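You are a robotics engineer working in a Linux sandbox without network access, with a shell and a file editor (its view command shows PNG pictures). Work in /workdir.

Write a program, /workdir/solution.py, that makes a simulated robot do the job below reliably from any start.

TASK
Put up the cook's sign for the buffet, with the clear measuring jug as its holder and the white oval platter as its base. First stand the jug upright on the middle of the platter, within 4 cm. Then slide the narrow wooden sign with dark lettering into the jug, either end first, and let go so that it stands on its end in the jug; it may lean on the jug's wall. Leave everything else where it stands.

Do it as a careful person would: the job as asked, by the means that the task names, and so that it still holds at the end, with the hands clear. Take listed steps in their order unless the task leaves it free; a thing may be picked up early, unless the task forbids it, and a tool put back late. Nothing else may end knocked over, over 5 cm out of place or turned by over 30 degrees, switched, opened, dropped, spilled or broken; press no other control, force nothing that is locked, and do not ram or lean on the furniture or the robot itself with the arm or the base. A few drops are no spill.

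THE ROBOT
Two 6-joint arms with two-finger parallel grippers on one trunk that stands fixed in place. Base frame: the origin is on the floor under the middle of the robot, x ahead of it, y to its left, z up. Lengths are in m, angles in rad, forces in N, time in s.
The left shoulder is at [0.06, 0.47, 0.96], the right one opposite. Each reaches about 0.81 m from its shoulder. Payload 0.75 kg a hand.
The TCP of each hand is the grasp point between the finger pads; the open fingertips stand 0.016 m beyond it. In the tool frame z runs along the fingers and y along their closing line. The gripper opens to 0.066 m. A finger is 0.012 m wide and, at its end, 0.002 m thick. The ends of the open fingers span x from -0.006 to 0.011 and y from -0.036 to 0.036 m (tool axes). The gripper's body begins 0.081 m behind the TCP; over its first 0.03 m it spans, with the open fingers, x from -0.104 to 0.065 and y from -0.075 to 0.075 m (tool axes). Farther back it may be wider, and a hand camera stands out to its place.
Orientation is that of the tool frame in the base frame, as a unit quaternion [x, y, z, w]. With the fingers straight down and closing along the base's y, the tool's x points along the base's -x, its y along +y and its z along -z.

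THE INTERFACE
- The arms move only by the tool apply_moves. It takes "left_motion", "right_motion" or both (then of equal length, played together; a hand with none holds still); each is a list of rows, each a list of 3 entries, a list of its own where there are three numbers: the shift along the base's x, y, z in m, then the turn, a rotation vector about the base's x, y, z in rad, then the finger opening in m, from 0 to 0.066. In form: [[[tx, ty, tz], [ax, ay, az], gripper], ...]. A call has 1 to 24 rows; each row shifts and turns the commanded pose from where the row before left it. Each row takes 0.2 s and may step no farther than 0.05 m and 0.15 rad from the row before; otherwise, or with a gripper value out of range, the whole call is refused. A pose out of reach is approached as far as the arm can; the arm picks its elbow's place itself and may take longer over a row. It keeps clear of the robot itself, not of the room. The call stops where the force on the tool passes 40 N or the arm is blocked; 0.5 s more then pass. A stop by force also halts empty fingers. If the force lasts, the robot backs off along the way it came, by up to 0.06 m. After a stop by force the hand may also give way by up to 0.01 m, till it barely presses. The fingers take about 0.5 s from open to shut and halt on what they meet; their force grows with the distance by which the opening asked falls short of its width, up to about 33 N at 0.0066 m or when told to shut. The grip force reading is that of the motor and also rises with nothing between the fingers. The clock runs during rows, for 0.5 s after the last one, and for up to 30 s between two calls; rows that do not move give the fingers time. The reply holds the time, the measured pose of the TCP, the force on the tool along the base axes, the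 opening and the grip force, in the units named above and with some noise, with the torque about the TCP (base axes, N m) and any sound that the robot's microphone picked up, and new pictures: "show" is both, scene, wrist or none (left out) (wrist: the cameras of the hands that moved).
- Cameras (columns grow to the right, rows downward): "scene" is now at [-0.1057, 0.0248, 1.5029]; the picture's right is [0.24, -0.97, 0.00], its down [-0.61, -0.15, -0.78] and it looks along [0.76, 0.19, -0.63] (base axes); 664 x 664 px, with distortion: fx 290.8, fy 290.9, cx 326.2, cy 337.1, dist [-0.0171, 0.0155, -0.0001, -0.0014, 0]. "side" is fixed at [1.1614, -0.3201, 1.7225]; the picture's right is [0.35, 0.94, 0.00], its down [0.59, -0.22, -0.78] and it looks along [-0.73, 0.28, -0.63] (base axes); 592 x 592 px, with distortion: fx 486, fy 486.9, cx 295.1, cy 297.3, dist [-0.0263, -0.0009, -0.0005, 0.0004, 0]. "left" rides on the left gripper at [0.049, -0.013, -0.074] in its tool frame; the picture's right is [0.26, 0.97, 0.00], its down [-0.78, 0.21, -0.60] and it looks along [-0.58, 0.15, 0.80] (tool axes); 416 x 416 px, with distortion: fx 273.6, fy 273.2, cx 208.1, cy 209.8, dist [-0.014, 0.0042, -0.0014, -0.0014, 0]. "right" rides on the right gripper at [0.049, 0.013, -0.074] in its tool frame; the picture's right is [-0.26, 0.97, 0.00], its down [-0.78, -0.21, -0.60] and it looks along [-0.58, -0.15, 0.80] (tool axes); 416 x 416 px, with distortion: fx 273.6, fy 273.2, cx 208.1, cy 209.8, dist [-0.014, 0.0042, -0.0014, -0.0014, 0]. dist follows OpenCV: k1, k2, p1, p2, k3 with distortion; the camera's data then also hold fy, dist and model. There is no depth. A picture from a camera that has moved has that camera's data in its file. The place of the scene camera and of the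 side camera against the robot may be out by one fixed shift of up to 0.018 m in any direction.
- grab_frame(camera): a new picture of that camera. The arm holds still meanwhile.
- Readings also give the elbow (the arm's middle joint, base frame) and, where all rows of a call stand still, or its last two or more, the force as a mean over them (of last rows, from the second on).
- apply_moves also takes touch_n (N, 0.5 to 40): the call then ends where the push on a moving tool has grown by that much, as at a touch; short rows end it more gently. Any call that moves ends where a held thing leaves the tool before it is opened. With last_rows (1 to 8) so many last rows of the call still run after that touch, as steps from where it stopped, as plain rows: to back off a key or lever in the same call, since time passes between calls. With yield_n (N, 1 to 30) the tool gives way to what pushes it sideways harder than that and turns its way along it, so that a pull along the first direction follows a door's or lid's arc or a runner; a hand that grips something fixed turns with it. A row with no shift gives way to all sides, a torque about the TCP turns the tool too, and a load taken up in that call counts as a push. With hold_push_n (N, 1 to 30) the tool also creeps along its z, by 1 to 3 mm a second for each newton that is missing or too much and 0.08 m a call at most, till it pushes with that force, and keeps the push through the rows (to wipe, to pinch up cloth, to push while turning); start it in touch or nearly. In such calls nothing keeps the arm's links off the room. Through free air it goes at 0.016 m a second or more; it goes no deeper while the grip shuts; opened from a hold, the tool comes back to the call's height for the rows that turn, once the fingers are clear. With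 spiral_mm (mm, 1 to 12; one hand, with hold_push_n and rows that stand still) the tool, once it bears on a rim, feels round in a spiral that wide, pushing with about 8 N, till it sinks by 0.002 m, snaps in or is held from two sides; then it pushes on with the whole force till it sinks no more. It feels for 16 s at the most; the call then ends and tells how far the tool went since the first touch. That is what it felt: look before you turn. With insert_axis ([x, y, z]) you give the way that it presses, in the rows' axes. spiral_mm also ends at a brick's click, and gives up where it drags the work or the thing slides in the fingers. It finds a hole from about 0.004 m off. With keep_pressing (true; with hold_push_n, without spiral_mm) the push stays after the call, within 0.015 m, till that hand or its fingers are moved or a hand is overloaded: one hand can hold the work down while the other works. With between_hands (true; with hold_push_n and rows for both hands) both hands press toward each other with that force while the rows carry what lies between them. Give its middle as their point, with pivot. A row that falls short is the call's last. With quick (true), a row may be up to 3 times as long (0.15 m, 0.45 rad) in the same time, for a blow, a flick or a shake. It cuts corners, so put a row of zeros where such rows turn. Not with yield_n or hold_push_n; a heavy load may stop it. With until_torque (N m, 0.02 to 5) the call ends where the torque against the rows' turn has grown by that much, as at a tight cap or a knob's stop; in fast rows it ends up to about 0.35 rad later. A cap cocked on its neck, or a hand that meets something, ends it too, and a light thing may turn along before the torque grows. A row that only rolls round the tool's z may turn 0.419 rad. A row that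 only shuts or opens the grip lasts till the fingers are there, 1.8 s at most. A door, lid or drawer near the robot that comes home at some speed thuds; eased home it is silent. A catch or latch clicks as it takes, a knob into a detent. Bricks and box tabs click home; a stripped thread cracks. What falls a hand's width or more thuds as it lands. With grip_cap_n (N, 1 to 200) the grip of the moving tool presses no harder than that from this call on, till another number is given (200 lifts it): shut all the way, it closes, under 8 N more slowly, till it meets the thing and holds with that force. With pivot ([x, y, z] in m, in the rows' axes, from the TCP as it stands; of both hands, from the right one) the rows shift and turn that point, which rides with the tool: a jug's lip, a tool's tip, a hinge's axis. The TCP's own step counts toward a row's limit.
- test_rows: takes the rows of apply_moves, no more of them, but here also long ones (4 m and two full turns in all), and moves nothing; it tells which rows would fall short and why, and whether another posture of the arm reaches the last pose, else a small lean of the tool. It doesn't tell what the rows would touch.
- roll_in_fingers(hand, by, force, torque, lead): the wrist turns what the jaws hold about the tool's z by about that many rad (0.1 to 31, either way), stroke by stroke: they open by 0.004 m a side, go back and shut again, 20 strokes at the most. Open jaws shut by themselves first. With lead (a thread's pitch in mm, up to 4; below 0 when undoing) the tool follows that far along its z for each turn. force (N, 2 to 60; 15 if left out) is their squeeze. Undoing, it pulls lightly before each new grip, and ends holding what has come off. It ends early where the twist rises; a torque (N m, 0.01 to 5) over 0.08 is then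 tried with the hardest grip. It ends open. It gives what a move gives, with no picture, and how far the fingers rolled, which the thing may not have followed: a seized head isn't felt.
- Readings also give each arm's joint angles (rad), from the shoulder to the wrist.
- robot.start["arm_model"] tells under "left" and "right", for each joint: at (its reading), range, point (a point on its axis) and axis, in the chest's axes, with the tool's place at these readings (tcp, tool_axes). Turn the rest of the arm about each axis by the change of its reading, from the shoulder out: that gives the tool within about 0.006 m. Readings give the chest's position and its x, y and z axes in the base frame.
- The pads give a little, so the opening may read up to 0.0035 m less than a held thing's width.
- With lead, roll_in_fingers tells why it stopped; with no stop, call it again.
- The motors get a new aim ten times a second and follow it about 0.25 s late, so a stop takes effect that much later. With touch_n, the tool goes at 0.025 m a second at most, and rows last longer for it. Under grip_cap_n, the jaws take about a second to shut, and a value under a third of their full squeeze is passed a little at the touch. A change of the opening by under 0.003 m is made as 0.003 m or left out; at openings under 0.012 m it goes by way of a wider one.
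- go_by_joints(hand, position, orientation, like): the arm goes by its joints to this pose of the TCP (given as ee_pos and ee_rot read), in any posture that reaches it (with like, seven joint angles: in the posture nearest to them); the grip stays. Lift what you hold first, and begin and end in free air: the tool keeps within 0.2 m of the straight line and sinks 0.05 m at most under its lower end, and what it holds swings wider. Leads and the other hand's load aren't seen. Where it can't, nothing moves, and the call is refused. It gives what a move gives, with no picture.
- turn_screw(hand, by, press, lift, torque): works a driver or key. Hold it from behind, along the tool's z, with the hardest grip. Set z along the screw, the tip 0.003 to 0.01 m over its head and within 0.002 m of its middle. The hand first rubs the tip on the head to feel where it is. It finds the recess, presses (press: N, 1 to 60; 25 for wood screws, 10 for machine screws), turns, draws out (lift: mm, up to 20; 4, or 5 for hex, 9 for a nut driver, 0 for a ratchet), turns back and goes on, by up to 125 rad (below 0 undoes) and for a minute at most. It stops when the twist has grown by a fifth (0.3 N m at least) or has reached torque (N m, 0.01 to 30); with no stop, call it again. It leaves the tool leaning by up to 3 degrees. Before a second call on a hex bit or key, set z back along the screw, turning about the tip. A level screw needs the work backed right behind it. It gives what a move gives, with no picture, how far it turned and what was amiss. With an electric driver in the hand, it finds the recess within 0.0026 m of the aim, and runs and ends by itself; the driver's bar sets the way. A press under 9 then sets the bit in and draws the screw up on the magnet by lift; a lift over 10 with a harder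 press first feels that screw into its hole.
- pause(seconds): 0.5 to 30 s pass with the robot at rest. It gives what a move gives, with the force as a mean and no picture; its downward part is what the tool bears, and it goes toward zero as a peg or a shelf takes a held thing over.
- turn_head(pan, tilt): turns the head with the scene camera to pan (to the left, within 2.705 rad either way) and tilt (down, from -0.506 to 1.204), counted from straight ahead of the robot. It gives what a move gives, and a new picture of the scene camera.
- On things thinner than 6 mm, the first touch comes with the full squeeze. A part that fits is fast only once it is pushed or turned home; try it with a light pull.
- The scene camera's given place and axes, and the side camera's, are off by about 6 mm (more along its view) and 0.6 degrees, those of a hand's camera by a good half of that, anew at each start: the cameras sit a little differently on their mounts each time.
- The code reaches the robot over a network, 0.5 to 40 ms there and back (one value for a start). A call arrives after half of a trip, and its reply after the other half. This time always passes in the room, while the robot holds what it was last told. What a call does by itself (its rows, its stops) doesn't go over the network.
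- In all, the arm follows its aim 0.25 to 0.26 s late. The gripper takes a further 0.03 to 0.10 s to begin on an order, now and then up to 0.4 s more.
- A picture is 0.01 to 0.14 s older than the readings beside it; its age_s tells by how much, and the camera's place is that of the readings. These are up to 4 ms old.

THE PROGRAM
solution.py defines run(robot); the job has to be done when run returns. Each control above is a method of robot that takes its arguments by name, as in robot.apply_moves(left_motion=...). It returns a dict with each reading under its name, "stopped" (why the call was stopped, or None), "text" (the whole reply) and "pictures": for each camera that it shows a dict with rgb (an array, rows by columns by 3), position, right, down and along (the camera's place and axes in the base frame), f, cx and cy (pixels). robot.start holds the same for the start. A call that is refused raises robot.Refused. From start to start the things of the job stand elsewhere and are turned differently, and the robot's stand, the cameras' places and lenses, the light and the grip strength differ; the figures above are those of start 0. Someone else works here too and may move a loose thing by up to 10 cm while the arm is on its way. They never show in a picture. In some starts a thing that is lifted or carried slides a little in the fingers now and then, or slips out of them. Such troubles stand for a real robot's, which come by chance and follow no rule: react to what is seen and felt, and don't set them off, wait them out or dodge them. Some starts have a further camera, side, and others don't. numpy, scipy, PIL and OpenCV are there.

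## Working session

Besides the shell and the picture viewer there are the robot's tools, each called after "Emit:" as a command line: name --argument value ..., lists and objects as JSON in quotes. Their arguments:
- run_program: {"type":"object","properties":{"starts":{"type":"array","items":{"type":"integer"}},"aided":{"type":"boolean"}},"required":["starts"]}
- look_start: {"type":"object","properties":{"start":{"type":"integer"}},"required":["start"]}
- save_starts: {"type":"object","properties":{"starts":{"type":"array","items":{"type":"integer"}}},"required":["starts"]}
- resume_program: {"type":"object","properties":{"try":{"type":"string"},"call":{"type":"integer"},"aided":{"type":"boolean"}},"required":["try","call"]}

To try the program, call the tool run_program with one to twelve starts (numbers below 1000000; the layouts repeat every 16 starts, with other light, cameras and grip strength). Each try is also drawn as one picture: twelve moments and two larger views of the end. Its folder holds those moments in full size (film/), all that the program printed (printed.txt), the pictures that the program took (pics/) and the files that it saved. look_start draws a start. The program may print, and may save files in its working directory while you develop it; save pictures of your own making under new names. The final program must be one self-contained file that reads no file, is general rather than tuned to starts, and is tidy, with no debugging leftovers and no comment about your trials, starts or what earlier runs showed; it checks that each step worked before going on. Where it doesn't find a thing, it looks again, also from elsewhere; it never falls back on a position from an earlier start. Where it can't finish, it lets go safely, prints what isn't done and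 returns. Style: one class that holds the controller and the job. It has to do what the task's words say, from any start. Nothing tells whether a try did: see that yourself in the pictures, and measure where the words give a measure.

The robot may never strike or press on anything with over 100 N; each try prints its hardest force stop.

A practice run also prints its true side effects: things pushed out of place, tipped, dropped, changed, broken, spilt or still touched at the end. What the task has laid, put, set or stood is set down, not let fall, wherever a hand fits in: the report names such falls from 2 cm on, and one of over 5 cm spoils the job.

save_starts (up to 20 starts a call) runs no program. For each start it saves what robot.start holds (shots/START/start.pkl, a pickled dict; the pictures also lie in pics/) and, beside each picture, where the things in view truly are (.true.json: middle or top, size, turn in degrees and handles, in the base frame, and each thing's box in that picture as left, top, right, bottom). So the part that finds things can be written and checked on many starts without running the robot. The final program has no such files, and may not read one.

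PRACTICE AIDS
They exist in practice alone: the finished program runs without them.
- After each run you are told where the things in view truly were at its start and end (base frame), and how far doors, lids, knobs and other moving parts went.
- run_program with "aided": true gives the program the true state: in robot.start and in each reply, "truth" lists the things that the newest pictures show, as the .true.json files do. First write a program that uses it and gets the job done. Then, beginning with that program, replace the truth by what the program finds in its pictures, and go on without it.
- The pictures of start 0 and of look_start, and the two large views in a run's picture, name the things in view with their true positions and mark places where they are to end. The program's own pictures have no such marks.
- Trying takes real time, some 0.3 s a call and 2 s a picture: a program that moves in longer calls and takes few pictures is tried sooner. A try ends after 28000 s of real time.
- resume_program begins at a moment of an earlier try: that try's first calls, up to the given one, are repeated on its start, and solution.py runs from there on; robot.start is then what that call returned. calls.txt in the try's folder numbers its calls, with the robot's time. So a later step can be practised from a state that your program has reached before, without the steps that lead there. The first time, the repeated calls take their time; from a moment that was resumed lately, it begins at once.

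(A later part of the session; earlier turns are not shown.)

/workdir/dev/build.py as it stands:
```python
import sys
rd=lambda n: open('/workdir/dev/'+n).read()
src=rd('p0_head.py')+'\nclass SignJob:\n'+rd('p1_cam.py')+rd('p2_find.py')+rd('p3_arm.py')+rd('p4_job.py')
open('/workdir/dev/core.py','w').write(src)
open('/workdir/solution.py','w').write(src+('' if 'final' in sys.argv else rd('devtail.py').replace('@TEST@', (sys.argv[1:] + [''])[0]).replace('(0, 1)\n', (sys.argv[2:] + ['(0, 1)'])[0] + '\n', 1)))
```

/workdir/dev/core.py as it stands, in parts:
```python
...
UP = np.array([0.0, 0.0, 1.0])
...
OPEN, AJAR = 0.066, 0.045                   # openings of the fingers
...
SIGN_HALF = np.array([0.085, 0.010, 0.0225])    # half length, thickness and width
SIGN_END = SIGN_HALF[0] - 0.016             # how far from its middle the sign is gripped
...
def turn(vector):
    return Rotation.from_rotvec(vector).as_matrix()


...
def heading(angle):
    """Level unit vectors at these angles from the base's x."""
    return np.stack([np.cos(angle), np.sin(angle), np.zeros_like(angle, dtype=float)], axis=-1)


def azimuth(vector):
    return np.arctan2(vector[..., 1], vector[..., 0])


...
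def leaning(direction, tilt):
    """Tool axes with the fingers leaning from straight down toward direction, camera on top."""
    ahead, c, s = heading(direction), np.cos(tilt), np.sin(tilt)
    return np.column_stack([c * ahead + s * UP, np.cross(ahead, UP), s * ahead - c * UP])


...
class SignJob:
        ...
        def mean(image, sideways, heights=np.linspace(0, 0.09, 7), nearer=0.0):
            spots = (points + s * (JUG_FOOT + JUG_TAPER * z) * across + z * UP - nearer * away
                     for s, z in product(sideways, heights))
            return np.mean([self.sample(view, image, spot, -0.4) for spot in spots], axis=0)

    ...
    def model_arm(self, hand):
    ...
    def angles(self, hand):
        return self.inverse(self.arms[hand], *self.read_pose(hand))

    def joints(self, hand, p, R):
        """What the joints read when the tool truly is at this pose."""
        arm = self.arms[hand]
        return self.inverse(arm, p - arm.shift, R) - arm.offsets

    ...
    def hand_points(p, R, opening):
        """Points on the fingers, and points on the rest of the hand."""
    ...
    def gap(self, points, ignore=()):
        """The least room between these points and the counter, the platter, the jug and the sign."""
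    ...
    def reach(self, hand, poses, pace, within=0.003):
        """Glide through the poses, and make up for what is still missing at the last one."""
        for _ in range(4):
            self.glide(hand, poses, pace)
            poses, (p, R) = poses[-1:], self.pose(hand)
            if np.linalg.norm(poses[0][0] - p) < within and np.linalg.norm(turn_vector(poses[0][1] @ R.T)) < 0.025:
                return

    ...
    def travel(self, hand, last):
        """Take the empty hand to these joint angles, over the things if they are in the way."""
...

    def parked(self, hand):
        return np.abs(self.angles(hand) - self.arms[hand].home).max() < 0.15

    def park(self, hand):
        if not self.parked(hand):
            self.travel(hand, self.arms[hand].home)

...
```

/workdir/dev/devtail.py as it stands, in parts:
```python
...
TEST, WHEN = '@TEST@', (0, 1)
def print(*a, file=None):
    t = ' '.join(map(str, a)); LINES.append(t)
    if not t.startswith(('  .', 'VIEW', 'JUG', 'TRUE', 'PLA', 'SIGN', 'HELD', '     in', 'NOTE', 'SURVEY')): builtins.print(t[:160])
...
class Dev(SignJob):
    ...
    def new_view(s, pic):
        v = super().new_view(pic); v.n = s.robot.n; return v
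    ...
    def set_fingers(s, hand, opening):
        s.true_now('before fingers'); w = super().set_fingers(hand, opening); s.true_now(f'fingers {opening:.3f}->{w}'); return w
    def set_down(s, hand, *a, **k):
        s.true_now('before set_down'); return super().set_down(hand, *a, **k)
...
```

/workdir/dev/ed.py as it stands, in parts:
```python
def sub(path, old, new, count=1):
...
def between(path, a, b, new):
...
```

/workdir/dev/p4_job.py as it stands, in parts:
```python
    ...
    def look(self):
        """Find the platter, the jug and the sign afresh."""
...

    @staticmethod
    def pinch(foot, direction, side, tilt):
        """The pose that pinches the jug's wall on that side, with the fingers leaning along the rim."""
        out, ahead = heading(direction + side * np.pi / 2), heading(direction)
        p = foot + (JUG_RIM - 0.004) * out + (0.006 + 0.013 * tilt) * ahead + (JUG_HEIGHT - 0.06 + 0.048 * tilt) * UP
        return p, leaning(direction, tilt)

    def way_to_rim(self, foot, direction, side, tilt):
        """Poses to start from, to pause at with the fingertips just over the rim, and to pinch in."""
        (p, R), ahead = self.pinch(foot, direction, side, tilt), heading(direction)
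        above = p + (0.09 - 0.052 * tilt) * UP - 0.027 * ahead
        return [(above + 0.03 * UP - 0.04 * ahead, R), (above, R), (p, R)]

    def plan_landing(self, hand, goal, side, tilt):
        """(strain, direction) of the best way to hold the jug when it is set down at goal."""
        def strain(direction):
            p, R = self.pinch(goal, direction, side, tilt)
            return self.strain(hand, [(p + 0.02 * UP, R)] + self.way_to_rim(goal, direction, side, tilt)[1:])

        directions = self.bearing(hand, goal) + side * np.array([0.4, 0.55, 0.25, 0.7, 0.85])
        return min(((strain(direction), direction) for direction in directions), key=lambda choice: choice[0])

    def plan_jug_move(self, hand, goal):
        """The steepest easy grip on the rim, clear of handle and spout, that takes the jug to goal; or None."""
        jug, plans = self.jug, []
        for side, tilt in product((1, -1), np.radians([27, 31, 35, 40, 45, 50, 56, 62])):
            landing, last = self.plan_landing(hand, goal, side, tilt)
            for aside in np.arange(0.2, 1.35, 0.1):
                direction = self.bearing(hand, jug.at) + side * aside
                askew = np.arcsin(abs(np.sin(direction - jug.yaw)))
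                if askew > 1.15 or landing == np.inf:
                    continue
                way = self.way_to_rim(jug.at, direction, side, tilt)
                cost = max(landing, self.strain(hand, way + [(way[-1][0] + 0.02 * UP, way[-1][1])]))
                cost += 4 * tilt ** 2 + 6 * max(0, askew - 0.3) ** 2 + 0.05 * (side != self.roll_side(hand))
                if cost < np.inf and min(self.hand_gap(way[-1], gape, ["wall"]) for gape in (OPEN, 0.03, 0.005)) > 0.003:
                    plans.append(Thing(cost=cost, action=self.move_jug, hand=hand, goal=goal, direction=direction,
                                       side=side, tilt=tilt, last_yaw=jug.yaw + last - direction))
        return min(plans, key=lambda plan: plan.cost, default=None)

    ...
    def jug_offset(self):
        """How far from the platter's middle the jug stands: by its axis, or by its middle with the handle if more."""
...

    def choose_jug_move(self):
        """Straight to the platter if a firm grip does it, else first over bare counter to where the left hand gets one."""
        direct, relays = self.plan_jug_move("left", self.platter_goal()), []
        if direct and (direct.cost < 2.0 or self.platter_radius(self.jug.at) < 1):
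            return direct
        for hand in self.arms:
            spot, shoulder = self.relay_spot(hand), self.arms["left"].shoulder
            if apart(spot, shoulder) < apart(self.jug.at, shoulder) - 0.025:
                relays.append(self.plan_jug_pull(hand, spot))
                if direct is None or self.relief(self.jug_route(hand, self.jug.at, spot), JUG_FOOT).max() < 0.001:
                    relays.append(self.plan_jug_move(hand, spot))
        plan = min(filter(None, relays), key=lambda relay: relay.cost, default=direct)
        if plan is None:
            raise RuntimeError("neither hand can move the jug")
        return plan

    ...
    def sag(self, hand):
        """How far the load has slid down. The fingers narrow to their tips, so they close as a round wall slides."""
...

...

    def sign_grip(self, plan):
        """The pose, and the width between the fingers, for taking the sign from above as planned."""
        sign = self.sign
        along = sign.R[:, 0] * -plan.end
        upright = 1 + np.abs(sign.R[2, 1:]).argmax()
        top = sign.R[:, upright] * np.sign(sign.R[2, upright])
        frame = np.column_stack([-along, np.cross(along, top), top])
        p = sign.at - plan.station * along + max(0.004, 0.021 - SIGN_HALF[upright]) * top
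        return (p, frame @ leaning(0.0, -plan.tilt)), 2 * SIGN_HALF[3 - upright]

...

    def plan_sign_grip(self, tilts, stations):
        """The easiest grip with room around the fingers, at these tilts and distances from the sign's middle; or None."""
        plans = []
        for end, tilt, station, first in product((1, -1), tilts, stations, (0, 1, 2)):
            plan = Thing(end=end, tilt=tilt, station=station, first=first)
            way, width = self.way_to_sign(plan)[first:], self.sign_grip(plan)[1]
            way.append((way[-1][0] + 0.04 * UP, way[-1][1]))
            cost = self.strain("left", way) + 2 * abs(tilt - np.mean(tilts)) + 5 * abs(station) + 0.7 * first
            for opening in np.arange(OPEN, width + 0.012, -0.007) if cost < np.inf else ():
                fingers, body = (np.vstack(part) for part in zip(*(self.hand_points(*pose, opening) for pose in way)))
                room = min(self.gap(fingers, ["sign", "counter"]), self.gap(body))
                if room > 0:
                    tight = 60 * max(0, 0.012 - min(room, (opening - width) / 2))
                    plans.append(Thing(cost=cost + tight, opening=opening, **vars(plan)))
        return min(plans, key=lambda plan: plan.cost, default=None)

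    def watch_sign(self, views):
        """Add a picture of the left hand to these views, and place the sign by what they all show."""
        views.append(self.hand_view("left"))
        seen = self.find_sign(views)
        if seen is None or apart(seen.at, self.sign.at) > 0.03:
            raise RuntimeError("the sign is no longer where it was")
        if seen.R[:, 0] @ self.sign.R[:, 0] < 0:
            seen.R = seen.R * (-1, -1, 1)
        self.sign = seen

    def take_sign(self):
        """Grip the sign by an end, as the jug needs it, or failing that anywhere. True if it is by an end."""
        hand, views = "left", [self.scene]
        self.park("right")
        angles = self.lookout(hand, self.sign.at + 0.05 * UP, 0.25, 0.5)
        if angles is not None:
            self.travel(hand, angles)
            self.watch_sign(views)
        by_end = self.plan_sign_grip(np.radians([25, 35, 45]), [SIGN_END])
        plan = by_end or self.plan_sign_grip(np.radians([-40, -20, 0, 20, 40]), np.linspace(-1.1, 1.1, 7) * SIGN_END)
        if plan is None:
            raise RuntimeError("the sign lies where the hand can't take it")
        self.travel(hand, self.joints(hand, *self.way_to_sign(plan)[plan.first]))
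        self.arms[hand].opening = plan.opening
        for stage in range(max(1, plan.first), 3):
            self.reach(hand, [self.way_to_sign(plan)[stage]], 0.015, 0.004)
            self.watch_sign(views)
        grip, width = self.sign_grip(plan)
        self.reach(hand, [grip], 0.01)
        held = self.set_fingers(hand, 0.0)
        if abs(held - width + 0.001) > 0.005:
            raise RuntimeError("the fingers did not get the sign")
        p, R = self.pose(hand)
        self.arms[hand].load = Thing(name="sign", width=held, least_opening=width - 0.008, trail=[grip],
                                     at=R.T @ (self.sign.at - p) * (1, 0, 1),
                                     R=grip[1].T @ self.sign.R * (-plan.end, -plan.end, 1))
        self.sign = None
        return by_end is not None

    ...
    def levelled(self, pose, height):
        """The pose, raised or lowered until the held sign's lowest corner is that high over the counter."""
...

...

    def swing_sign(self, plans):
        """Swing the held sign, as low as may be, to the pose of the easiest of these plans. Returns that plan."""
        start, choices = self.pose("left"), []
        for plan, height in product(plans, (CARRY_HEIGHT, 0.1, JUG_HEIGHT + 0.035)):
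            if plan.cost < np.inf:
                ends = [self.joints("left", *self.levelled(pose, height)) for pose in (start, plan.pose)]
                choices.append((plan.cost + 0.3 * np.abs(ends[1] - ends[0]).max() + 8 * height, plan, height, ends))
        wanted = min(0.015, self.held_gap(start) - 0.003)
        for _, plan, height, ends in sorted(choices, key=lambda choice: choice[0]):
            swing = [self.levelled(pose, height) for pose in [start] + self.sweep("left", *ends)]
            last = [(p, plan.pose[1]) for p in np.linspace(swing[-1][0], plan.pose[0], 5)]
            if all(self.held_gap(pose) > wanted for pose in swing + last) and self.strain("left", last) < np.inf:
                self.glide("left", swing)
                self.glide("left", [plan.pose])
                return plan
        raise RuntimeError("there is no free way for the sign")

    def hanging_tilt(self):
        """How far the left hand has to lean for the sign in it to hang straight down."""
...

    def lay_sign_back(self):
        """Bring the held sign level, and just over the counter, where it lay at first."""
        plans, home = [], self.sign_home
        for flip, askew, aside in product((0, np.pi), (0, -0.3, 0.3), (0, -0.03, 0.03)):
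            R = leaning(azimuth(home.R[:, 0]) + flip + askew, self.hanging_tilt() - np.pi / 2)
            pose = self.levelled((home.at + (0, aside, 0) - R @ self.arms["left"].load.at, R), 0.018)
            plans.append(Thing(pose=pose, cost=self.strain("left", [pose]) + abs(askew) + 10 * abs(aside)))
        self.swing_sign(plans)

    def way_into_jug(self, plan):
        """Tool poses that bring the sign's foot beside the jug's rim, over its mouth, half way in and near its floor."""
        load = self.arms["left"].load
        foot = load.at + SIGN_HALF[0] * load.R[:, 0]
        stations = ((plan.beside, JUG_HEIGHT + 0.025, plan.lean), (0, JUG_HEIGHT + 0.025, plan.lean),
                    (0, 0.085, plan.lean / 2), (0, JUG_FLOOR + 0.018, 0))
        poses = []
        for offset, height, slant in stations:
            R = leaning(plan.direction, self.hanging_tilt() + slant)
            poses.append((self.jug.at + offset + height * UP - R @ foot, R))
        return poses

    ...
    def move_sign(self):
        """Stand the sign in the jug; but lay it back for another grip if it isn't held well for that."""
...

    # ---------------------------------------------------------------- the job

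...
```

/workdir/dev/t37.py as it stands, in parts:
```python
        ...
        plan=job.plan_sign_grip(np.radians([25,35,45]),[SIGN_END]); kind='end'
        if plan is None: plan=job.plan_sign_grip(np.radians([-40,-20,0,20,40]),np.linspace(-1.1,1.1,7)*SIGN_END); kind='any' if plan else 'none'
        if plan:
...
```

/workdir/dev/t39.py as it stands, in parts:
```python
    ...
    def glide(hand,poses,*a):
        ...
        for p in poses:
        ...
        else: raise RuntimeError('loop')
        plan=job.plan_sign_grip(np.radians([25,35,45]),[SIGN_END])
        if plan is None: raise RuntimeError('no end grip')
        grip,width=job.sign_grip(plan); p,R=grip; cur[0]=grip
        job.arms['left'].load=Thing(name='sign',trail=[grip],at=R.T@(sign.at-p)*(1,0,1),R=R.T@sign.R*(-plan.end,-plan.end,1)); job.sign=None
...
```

```bash
cd /workdir/dev && mkdir -p old/v5 && cp p*.py devtail.py build.py old/v5/ && python3 - <<'E'
from ed import *
f='p4_job.py'
# grips are planned for a given pose of the sign
between(f,'    def sign_grip(self','    def watch_sign(','''    @staticmethod
    def sign_grip(sign, plan):
        """The pose, and the width between the fingers, for taking the sign from above as planned."""
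        along = sign.R[:, 0] * -plan.end
        upright = 1 + np.abs(sign.R[2, 1:]).argmax()
        top = sign.R[:, upright] * np.sign(sign.R[2, upright])
        frame = np.column_stack([-along, np.cross(along, top), top])
        p = sign.at - plan.station * along + max(0.004, 0.021 - SIGN_HALF[upright]) * top
        return (p, frame @ leaning(0.0, -plan.tilt)), 2 * SIGN_HALF[3 - upright]

    def way_to_sign(self, sign, plan):
        """Three poses that lead to the grip, and the grip."""
        (p, R), _ = self.sign_grip(sign, plan)
        stations = (0.1, 0.04), (0.06, 0.015), (0.02, 0.025), (0, 0)
        return [(p - back * R[:, 2] + up * UP, R) for back, up in stations]

    def plan_sign_grip(self, sign, by_end):
        """The easiest grip with room around the fingers, by an end as the jug needs it or anywhere; or None."""
        tilts = np.radians([25, 35, 45] if by_end else [-40, -20, 0, 20, 40])
        stations = SIGN_END * (np.ones(1) if by_end else np.linspace(-1.1, 1.1, 7))
        plans = []
        for end, tilt, station, first in product((1, -1), tilts, stations, (0, 1, 2)):
            plan = Thing(by_end=by_end, end=end, tilt=tilt, station=station, first=first)
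            way, width = self.way_to_sign(sign, plan)[first:], self.sign_grip(sign, plan)[1]
            way.append((way[-1][0] + 0.04 * UP, way[-1][1]))
            cost = self.strain("left", way) + 2 * abs(tilt - tilts.mean()) + 5 * abs(station) + 0.7 * first
            for opening in np.arange(OPEN, width + 0.012, -0.007) if cost < np.inf else ():
                fingers, body = map(np.vstack, zip(*(self.hand_points(*pose, opening) for pose in way)))
                room = min(self.gap(fingers, ["sign", "counter"]), self.gap(body))
                if room > 0:
                    tight = 60 * max(0, 0.012 - min(room, (opening - width) / 2))
                    plans.append(Thing(cost=cost + tight, opening=opening, **vars(plan)))
        return cheapest(plans)

''')
between(f,'        by_end = self.plan_sign_grip(','        self.reach(hand, [grip]','''        plan = self.plan_sign_grip(self.sign, by_end=True) or self.plan_sign_grip(self.sign, by_end=False)
        if plan is None:
            raise RuntimeError("the sign lies where the hand can't take it")
        self.travel(hand, self.joints(hand, *self.way_to_sign(self.sign, plan)[plan.first]))
        self.arms[hand].opening = plan.opening
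        for stage in range(max(1, plan.first), 3):
            self.reach(hand, [self.way_to_sign(self.sign, plan)[stage]], 0.015, 0.004)
            self.watch_sign(views)
        grip, width = self.sign_grip(self.sign, plan)
''')
sub(f,'return by_end is not None','return plan.by_end')
sub(f,'"""Grip the sign by an end, as the jug needs it, or failing that anywhere. True if it is by an end."""','"""Grip the sign by an end, or failing that anywhere. True if it is by an end."""')
between(f,'    def lay_sign_back(','    def way_into_jug(','''    def lay_sign_back(self):
        """Bring the held sign level and just over the counter, about where it lay at first, for a new grip."""
        plans, home = [], self.sign_home
        for askew, aside in product((0, -0.3, 0.3, -0.6, 0.6), (0, -0.03, 0.03)):
            laid = Thing(at=home.at + (0, aside, 0), R=turn(askew * UP) @ home.R)
            cost = abs(askew) + 10 * abs(aside) + 3 * (self.plan_sign_grip(laid, by_end=True) is None)
            for end in (1, -1):
                R = leaning(azimuth(end * laid.R[:, 0]), self.hanging_tilt() - np.pi / 2)
                pose = self.levelled((laid.at - R @ self.arms["left"].load.at, R), 0.018)
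                plans.append(Thing(pose=pose, cost=cost + self.strain("left", [pose])))
        self.swing_sign(plans)

''')
s=open(f).read()
s=s.replace('min(plans, key=lambda plan: plan.cost, default=None)','cheapest(plans)')
s=s.replace('plan = min(filter(None, relays), key=lambda relay: relay.cost, default=direct)','plan = cheapest(relays) or direct')
i=s.index('    # ---------------------------------------------------------------- the job')
open(f,'w').write(s[:i])
open('p5_top.py','w').write('''    """The controller of both arms, and the job."""

    def __init__(self, robot):
        self.robot, self.now = robot, robot.start
        self.arms = {hand: self.model_arm(hand) for hand in ("left", "right")}
        self.platter = self.jug = self.sign = self.sign_home = None
        self.sign_stands = self.finished = False
        self.to_do = ["nothing has been moved"]
        self.tolerance = 0.027      # for the jug's place; it widens if placing it again does not help
        self.expected = []          # where to look for the jug first
        self.anchors = []           # hand pictures that tie the map to the robot
        self.map = self.scene = self.new_view(robot.start["pictures"]["scene"])

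    # ---------------------------------------------------------------- the job

    def run(self):
        """Look and act by turns until the pictures show the job done, or the same trouble keeps coming back."""
        for hand in self.arms:
            self.attempt(self.hand_view, hand, self.robot.start["pictures"][hand])
        troubles = []
        while not self.finished and len(troubles) < 18:
            trouble = self.attempt(self.step)
            remedies = [self.take_back, self.put_down, self.back_off] if trouble else []
            for remedy, hand in product(remedies + [self.clear_hand], self.arms):
                self.attempt(remedy, hand)
            troubles.append(trouble)
            if trouble and troubles[-4:] == [trouble] * 4:
                break
        print("Not done: " + "; ".join(self.to_do) if self.to_do else "Done.")

    def step(self):
        """Look, note what is still to do, and do the first of it."""
        self.look()
        offset = self.jug_offset()
        goals = {"the jug is not on the middle of the platter": offset < ALLOWED_OFFSET,
                 "the sign does not stand in the jug": self.sign_stands}
        self.to_do = [lack for lack, done in goals.items() if not done]
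        if self.sign_stands:
            self.finished = True
        elif offset < self.tolerance:
            self.tolerance = 0.9 * ALLOWED_OFFSET
            self.move_sign()
        else:
            if offset < ALLOWED_OFFSET:
                self.tolerance = min(self.tolerance + 0.005, 0.9 * ALLOWED_OFFSET)
            plan = self.choose_jug_move()
            plan.action(plan)

    def attempt(self, action, *arguments):
        """Do it. Returns the trouble that it met, if any."""
        try:
            action(*arguments)
        except (RuntimeError, ValueError, IndexError, cv2.error, self.robot.Refused) as trouble:
            print("Trouble:", trouble)
            for hand, arm in self.arms.items():
                cut_short = self.now["stopped"] or np.abs(arm.aim - self.angles(hand)).max() > 0.07
                if cut_short:
                    arm.aim = self.angles(hand)
            return str(trouble)
        return None

    def take_back(self, hand):
        """Carry what the hand holds back to where it last could rest."""
        load, here = self.arms[hand].load, self.pose(hand)[0]
        if load:
            nearest = np.argmin([np.linalg.norm(p - here) for p, _ in load.trail])
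            way = load.trail[nearest:0:-1] + [(load.trail[0][0] + 0.01 * UP, load.trail[0][1])]
            self.glide(hand, [(p + self.sag(hand) * UP, R) for p, R in way], 0.03)
            if load.name == "sign":
                self.lay_sign_back()

    def put_down(self, hand):
        """Lower what the hand holds until it bears on something, and let go of it."""
        if self.arms[hand].load:
            self.set_down(hand)
            self.arms[hand].load = None
            self.set_fingers(hand, AJAR if self.now[hand + "_opening"] < 0.03 else OPEN)

    def back_off(self, hand):
        """Draw the open hand up and away from whatever it is near."""
        if not self.parked(hand):
            self.arms[hand].load = None
            self.set_fingers(hand, max(AJAR, self.arms[hand].opening))
            p, R = self.pose(hand)
            camera_below = R[2, 0] < 0
            away = -0.07 * R[:, 2] if camera_below else 0.07 * UP - 0.03 * heading(azimuth(R[:, 2]))
            self.glide(hand, [(p + away, R)])

    def clear_hand(self, hand):
        self.park(hand)
        if self.arms[hand].opening < OPEN:
            self.set_fingers(hand, OPEN)

''')
sub('p3_arm.py','    def parked(self','''    @staticmethod
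    def other(hand):
        return "right" if hand == "left" else "left"

    def parked(self''')
sub('p0_head.py','YAWS = ','ALLOWED_OFFSET = 0.04                       # of the jug from the platter\'s middle\nYAWS = ')
s=open('p0_head.py').read().rstrip('\n')+'''


def cheapest(plans):
    """The plan of least cost, or None."""
    return min(filter(None, plans), key=lambda plan: plan.cost, default=None)

'''
open('p0_head.py','w').write(s)
open('build.py','w').write('''import sys
rd=lambda n: open('/workdir/dev/'+n).read().strip('\\n')+'\\n\\n'
src=rd('p0_head.py')+'\\nclass SignJob:\\n'+''.join(map(rd,['p5_top.py','p4_job.py','p3_arm.py','p2_find.py','p1_cam.py']))+'\\ndef run(robot):\\n    SignJob(robot).run()\\n'
open('/workdir/dev/core.py','w').write(src)
open('/workdir/solution.py','w').write(src+('' if 'final' in sys.argv else '\\n\\n'+rd('devtail.py').replace('@TEST@', (sys.argv[1:] + [''])[0]).replace('(0, 1)\\n', (sys.argv[2:] + ['(0, 1)'])[0] + '\\n', 1)))
''')
between('devtail.py','    def plan_sign_grip','    def swing_sign','''    def plan_sign_grip(s, sign, by_end):
        p = super().plan_sign_grip(sign, by_end)
        if TEST == 'any' and by_end and not s.injected: s.injected, p = True, None
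        if sign is s.sign: print("PLAN grip", p and f"cost={p.cost:.2f} end={p.end} tilt={np.degrees(p.tilt):.0f} station={p.station:.3f} open={p.opening:.3f} first={p.first}")
        return p
''')
for t in ('t37.py','t39.py'):
    s=open(t).read().replace('job.plan_sign_grip(np.radians([25,35,45]),[SIGN_END])','job.plan_sign_grip(job.sign,True)').replace('job.plan_sign_grip(np.radians([-40,-20,0,20,40]),np.linspace(-1.1,1.1,7)*SIGN_END)','job.plan_sign_grip(job.sign,False)').replace('job.sign_grip(plan)','job.sign_grip(job.sign,plan)'); open(t,'w').write(s)
E
python3 build.py final; awk 'length>120{print FILENAME": "FNR": "$0}' p*.py; python3 -m pyflakes ../solution.py 2>&1 | head; wc -l ../solution.py
```

```text
p2_find.py: 170:                     patches.append((view, pixels, softness, blur(view.olive, 0.8 * softness, view.clear)[tuple(pixels.T[::-1])]))
p2_find.py: 201:                                            (along @ turn([np.pi / 2, 0, 0]), SIGN_HALF[1], (0.1, 0.003, 0.1, 0.03, 1.0, 0.04))):
p2_find.py: 216:         fits = [self.fit_sign(views, centre, turn(yaw * UP) @ turn([0, np.pi / 2, 0]), (0.006, 0.03, 0.03, 1.0, 0.4, 0.4))
p3_arm.py: 104:             gaps["wall"] = np.maximum(apart(points, foot) - JUG_FOOT - JUG_TAPER * np.minimum(z, JUG_HEIGHT), z - JUG_HEIGHT)
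p3_arm.py: 127:             motion = [[shift.tolist(), spin.tolist(), float(self.arms[hand].opening)] for shift, spin in rows[first:first + 24]]
p3_arm.py: 196:             return min([wanted] + [self.hand_gap(pose) for leg in zip(route, route[1:]) for pose in self.sweep(hand, *leg)])
p4_job.py: 11:         cost, tilt = min((self.strain(hand, [pose(tilt)]) + 6 * tilt, tilt) for tilt in np.arange(least_tilt, 1.16, 0.05))
p4_job.py: 123:                 if cost < np.inf and min(self.hand_gap(way[-1], gape, ["wall"]) for gape in (OPEN, 0.03, 0.005)) > 0.003:
p4_job.py: 135:             way, pull = [(bar - back * R[:, 2], R) for back in (0.09, 0.05, 0.025, 0)], [(bar + shift, R) for shift in shifts]
p4_job.py: 141:                     plans.append(Thing(cost=cost + 30 * max(0, 0.012 - room), action=self.pull_jug, hand=hand, way=way, pull=pull))
p4_job.py: 172:         """Straight to the platter if a firm grip does it, else first over bare counter to where the left hand gets one."""
p4_job.py: 210:         heights = np.interp(self.platter_radius(points), (0.6, 0.97, 1.0, 1.01), (PLATTER_WELL, PLATTER_RIM, PLATTER_RIM, 0))
p4_job.py: 225:         too_far = np.maximum(0, apart(curves, shoulder) + bumps - max(apart(first, shoulder), apart(last, shoulder), 0.6))
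p4_job.py: 235:         """Take the held jug a stretch toward goal: low over all the bare counter ahead, else a little way over the bumps."""
p4_job.py: 441:         """Tool poses that bring the sign's foot beside the jug's rim, over its mouth, half way in and near its floor."""
p4_job.py: 455:         for aside, lean, corner in product((-0.55, -0.35, 0.25, 0.4, 0.55, 0.7), np.arange(0, 0.5, 0.12), (0, -0.5, 0.5)):
python3.13: No module named pyflakes
1313 ../solution.py
```

```bash
cd /workdir && ls dev runs | head -100 && wc -l dev/p*.py solution.py && cat dev/build.py
```

```text
dev:
build.py
coarse.py
core.py
devtail.py
ds.py
ds_slim.pkl
ed.py
exp_pinch.py
exp_rows.json
kin.py
mech.py
mkds.py
moved.py
offline.py
old
p0_head.py
p1_cam.py
p2_find.py
p3_arm.py
p4_job.py
p5_top.py
rep.py
replay.py
show.sh
t1.py
t10.py
t11.py
t12.py
t13.py
t14.py
t15.py
t16.py
t17.py
t18.py
t19.py
t2.py
t20.py
t21.py
t22.py
t23.py
t24.py
t25.py
t26.py
t27.py
t28.py
t29.py
t3.py
t30.py
t31.py
t32.py
t33.py
t34.py
t35.py
t36.py
t37.py
t38.py
t39.py
t4.py
t5.py
t6.py
t7.py
t8.py
t9.py
vis.py

runs:
002_start0
003_start0
007_start0
008_start1
008_start10
008_start3
008_start9
009_start10
009_start2
009_start4
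009_start7
010_start0
010_start10
010_start3
010_start7
011_start0
011_start10
011_start11
011_start12
011_start13
011_start14
011_start15
011_start5
011_start6
011_start8
012_start5
013_start100
013_start101
013_start102
013_start103
013_start96
013_start97
013_start98
   108 dev/p0_head.py
   175 dev/p1_cam.py
   220 dev/p2_find.py
   221 dev/p3_arm.py
   490 dev/p4_job.py
    93 dev/p5_top.py
  1313 solution.py
  2620 total
import sys
rd=lambda n: open('/workdir/dev/'+n).read().strip('\n')+'\n\n'
src=rd('p0_head.py')+'\nclass SignJob:\n'+''.join(map(rd,['p5_top.py','p4_job.py','p3_arm.py','p2_find.py','p1_cam.py']))+'\ndef run(robot):\n    SignJob(robot).run()\n'
open('/workdir/dev/core.py','w').write(src)
open('/workdir/solution.py','w').write(src+('' if 'final' in sys.argv else '\n\n'+rd('devtail.py').replace('@TEST@', (sys.argv[1:] + [''])[0]).replace('(0, 1)\n', (sys.argv[2:] + ['(0, 1)'])[0] + '\n', 1)))
```

```bash
cd /workdir/dev && cat p0_head.py p5_top.py
```

```text
"""Stand the measuring jug on the middle of the platter, then stand the wooden sign in the jug.

The counter's speckles serve as a map: every picture is matched to the first scene picture, which
tells where its camera, and so the hand, truly is. The clear jug shows where two such pictures of
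the same stretch of counter differ. It is carried by its rim; the sign is carried by one end.
"""
from itertools import product
from types import SimpleNamespace as Thing

import cv2
import numpy as np
from scipy.optimize import least_squares
from scipy.spatial.transform import Rotation

UP = np.array([0.0, 0.0, 1.0])
COUNTER = 0.91                              # height of the counter top
AREA = (0.16, 0.90, -0.70, 0.80)            # x and y limits of the counter that is looked at
OPEN, AJAR = 0.066, 0.045                   # openings of the fingers
STILL = (np.zeros(3), np.zeros(3))
LAG_RISING = np.array([0.003, -0.002, 0.002, 0.004, 0.003, 0.004])      # how far each joint trails its command
LAG_FALLING = np.array([-0.003, -0.074, -0.014, -0.004, -0.006, -0.004])    # the shoulder's is per metre of reach

PLATTER_AXES = np.array([0.18, 0.123])      # half length and half width
PLATTER_RIM, PLATTER_WELL = 0.028, 0.006    # heights over the counter
JUG_HEIGHT, JUG_FLOOR = 0.145, 0.007
JUG_FOOT, JUG_RIM = 0.047, 0.059            # outer radii
JUG_TAPER = (JUG_RIM - JUG_FOOT) / JUG_HEIGHT
JUG_SPOUT, JUG_HANDLE = 0.0715, 0.1015      # how far they stand out from the jug's axis
HANDLE_END = 0.033                          # height of the handle's free end over the foot
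HANDLE_HALF = (0.0118, 0.0065)              # half width and thickness of its oval band
HANDLE_LINE = np.array([(r, 0.136) for r in (0.064, 0.069, 0.074, 0.079)]       # radii and heights along it
                       + [(0.084, 0.134), (0.089, 0.130), (0.0925, 0.124)]
                       + [(0.0935, z) for z in np.linspace(0.115, 0.04, 9)])
ALLOWED_OFFSET = 0.04                       # of the jug from the platter's middle
YAWS = np.radians(np.arange(0, 360, 3))
SIGN_HALF = np.array([0.085, 0.010, 0.0225])    # half length, thickness and width
SIGN_END = SIGN_HALF[0] - 0.016             # how far from its middle the sign is gripped
CARRY_HEIGHT = PLATTER_RIM + 0.022          # of the sign's lowest corner on its way to the jug
CORNERS = np.array(list(product((-1.0, 1.0), repeat=3)))


def turn(vector):
    return Rotation.from_rotvec(vector).as_matrix()


def turn_vector(matrix):
    return Rotation.from_matrix(matrix).as_rotvec()


def heading(angle):
    """Level unit vectors at these angles from the base's x."""
    return np.stack([np.cos(angle), np.sin(angle), np.zeros_like(angle, dtype=float)], axis=-1)


def azimuth(vector):
    return np.arctan2(vector[..., 1], vector[..., 0])


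def apart(a, b):
    """Distance as seen from above."""
    return np.linalg.norm((a - b)[..., :2], axis=-1)


def leaning(direction, tilt):
    """Tool axes with the fingers leaning from straight down toward direction, camera on top."""
    ahead, c, s = heading(direction), np.cos(tilt), np.sin(tilt)
    return np.column_stack([c * ahead + s * UP, np.cross(ahead, UP), s * ahead - c * UP])


def grid(x0, x1, y0, y1, step, z=COUNTER):
    """Points of a level plane, x along the rows and y along the columns."""
    x, y = np.meshgrid(np.arange(x0, x1, step), np.arange(y0, y1, step), indexing="ij")
    return np.dstack([x, y, np.full(x.shape, z)])


def grid_around(centre, half, step):
    return grid(centre[0] - half, centre[0] + half, centre[1] - half, centre[1] + half, step, centre[2])


def blur(image, sigma, weight=None):
    if weight is None:
        return cv2.GaussianBlur(image, (0, 0), sigma)
    return blur(image * weight, sigma) / np.maximum(blur(weight, sigma), 1e-3)


def morph(image, operation, size):
    return cv2.morphologyEx(image.astype(np.float32), operation, np.ones((size, size), np.uint8))


def lookup(image, columns, rows, outside=0.0):
    return cv2.remap(image, columns.astype(np.float32), rows.astype(np.float32), cv2.INTER_LINEAR,
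                     borderValue=(outside,) * 4)


def peaks(score, points, count, spacing):
    """The best (score, point) pairs that lie at least spacing apart."""
    score, found = score.copy(), []
    for _ in range(count):
        index = np.unravel_index(score.argmax(), score.shape)
        found.append((float(score[index]), points[index].copy()))
        score[apart(points, points[index]) < spacing] = -np.inf
    return found


def cheapest(plans):
    """The plan of least cost, or None."""
    return min(filter(None, plans), key=lambda plan: plan.cost, default=None)

    """The controller of both arms, and the job."""

    def __init__(self, robot):
        self.robot, self.now = robot, robot.start
        self.arms = {hand: self.model_arm(hand) for hand in ("left", "right")}
        self.platter = self.jug = self.sign = self.sign_home = None
        self.sign_stands = self.finished = False
        self.to_do = ["nothing has been moved"]
        self.tolerance = 0.027      # for the jug's place; it widens if placing it again does not help
        self.expected = []          # where to look for the jug first
        self.anchors = []           # hand pictures that tie the map to the robot
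        self.map = self.scene = self.new_view(robot.start["pictures"]["scene"])

    # ---------------------------------------------------------------- the job

    def run(self):
        """Look and act by turns until the pictures show the job done, or the same trouble keeps coming back."""
        for hand in self.arms:
            self.attempt(self.hand_view, hand, self.robot.start["pictures"][hand])
        troubles = []
        while not self.finished and len(troubles) < 18:
            trouble = self.attempt(self.step)
            remedies = [self.take_back, self.put_down, self.back_off] if trouble else []
            for remedy, hand in product(remedies + [self.clear_hand], self.arms):
                self.attempt(remedy, hand)
            troubles.append(trouble)
            if trouble and troubles[-4:] == [trouble] * 4:
                break
        print("Not done: " + "; ".join(self.to_do) if self.to_do else "Done.")

    def step(self):
        """Look, note what is still to do, and do the first of it."""
        self.look()
        offset = self.jug_offset()
        goals = {"the jug is not on the middle of the platter": offset < ALLOWED_OFFSET,
                 "the sign does not stand in the jug": self.sign_stands}
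        self.to_do = [lack for lack, done in goals.items() if not done]
        if self.sign_stands:
            self.finished = True
        elif offset < self.tolerance:
            self.tolerance = 0.9 * ALLOWED_OFFSET
            self.move_sign()
        else:
            if offset < ALLOWED_OFFSET:
                self.tolerance = min(self.tolerance + 0.005, 0.9 * ALLOWED_OFFSET)
            plan = self.choose_jug_move()
            plan.action(plan)

    def attempt(self, action, *arguments):
        """Do it. Returns the trouble that it met, if any."""
        try:
            action(*arguments)
        except (RuntimeError, ValueError, IndexError, cv2.error, self.robot.Refused) as trouble:
            print("Trouble:", trouble)
            for hand, arm in self.arms.items():
                cut_short = self.now["stopped"] or np.abs(arm.aim - self.angles(hand)).max() > 0.07
                if cut_short:
                    arm.aim = self.angles(hand)
            return str(trouble)
        return None

    def take_back(self, hand):
        """Carry what the hand holds back to where it last could rest."""
        load, here = self.arms[hand].load, self.pose(hand)[0]
        if load:
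            nearest = np.argmin([np.linalg.norm(p - here) for p, _ in load.trail])
            way = load.trail[nearest:0:-1] + [(load.trail[0][0] + 0.01 * UP, load.trail[0][1])]
            self.glide(hand, [(p + self.sag(hand) * UP, R) for p, R in way], 0.03)
            if load.name == "sign":
                self.lay_sign_back()

    def put_down(self, hand):
        """Lower what the hand holds until it bears on something, and let go of it."""
        if self.arms[hand].load:
            self.set_down(hand)
            self.arms[hand].load = None
            self.set_fingers(hand, AJAR if self.now[hand + "_opening"] < 0.03 else OPEN)

    def back_off(self, hand):
        """Draw the open hand up and away from whatever it is near."""
        if not self.parked(hand):
            self.arms[hand].load = None
            self.set_fingers(hand, max(AJAR, self.arms[hand].opening))
            p, R = self.pose(hand)
            camera_below = R[2, 0] < 0
            away = -0.07 * R[:, 2] if camera_below else 0.07 * UP - 0.03 * heading(azimuth(R[:, 2]))
            self.glide(hand, [(p + away, R)])

    def clear_hand(self, hand):
        self.park(hand)
        if self.arms[hand].opening < OPEN:
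            self.set_fingers(hand, OPEN)
```

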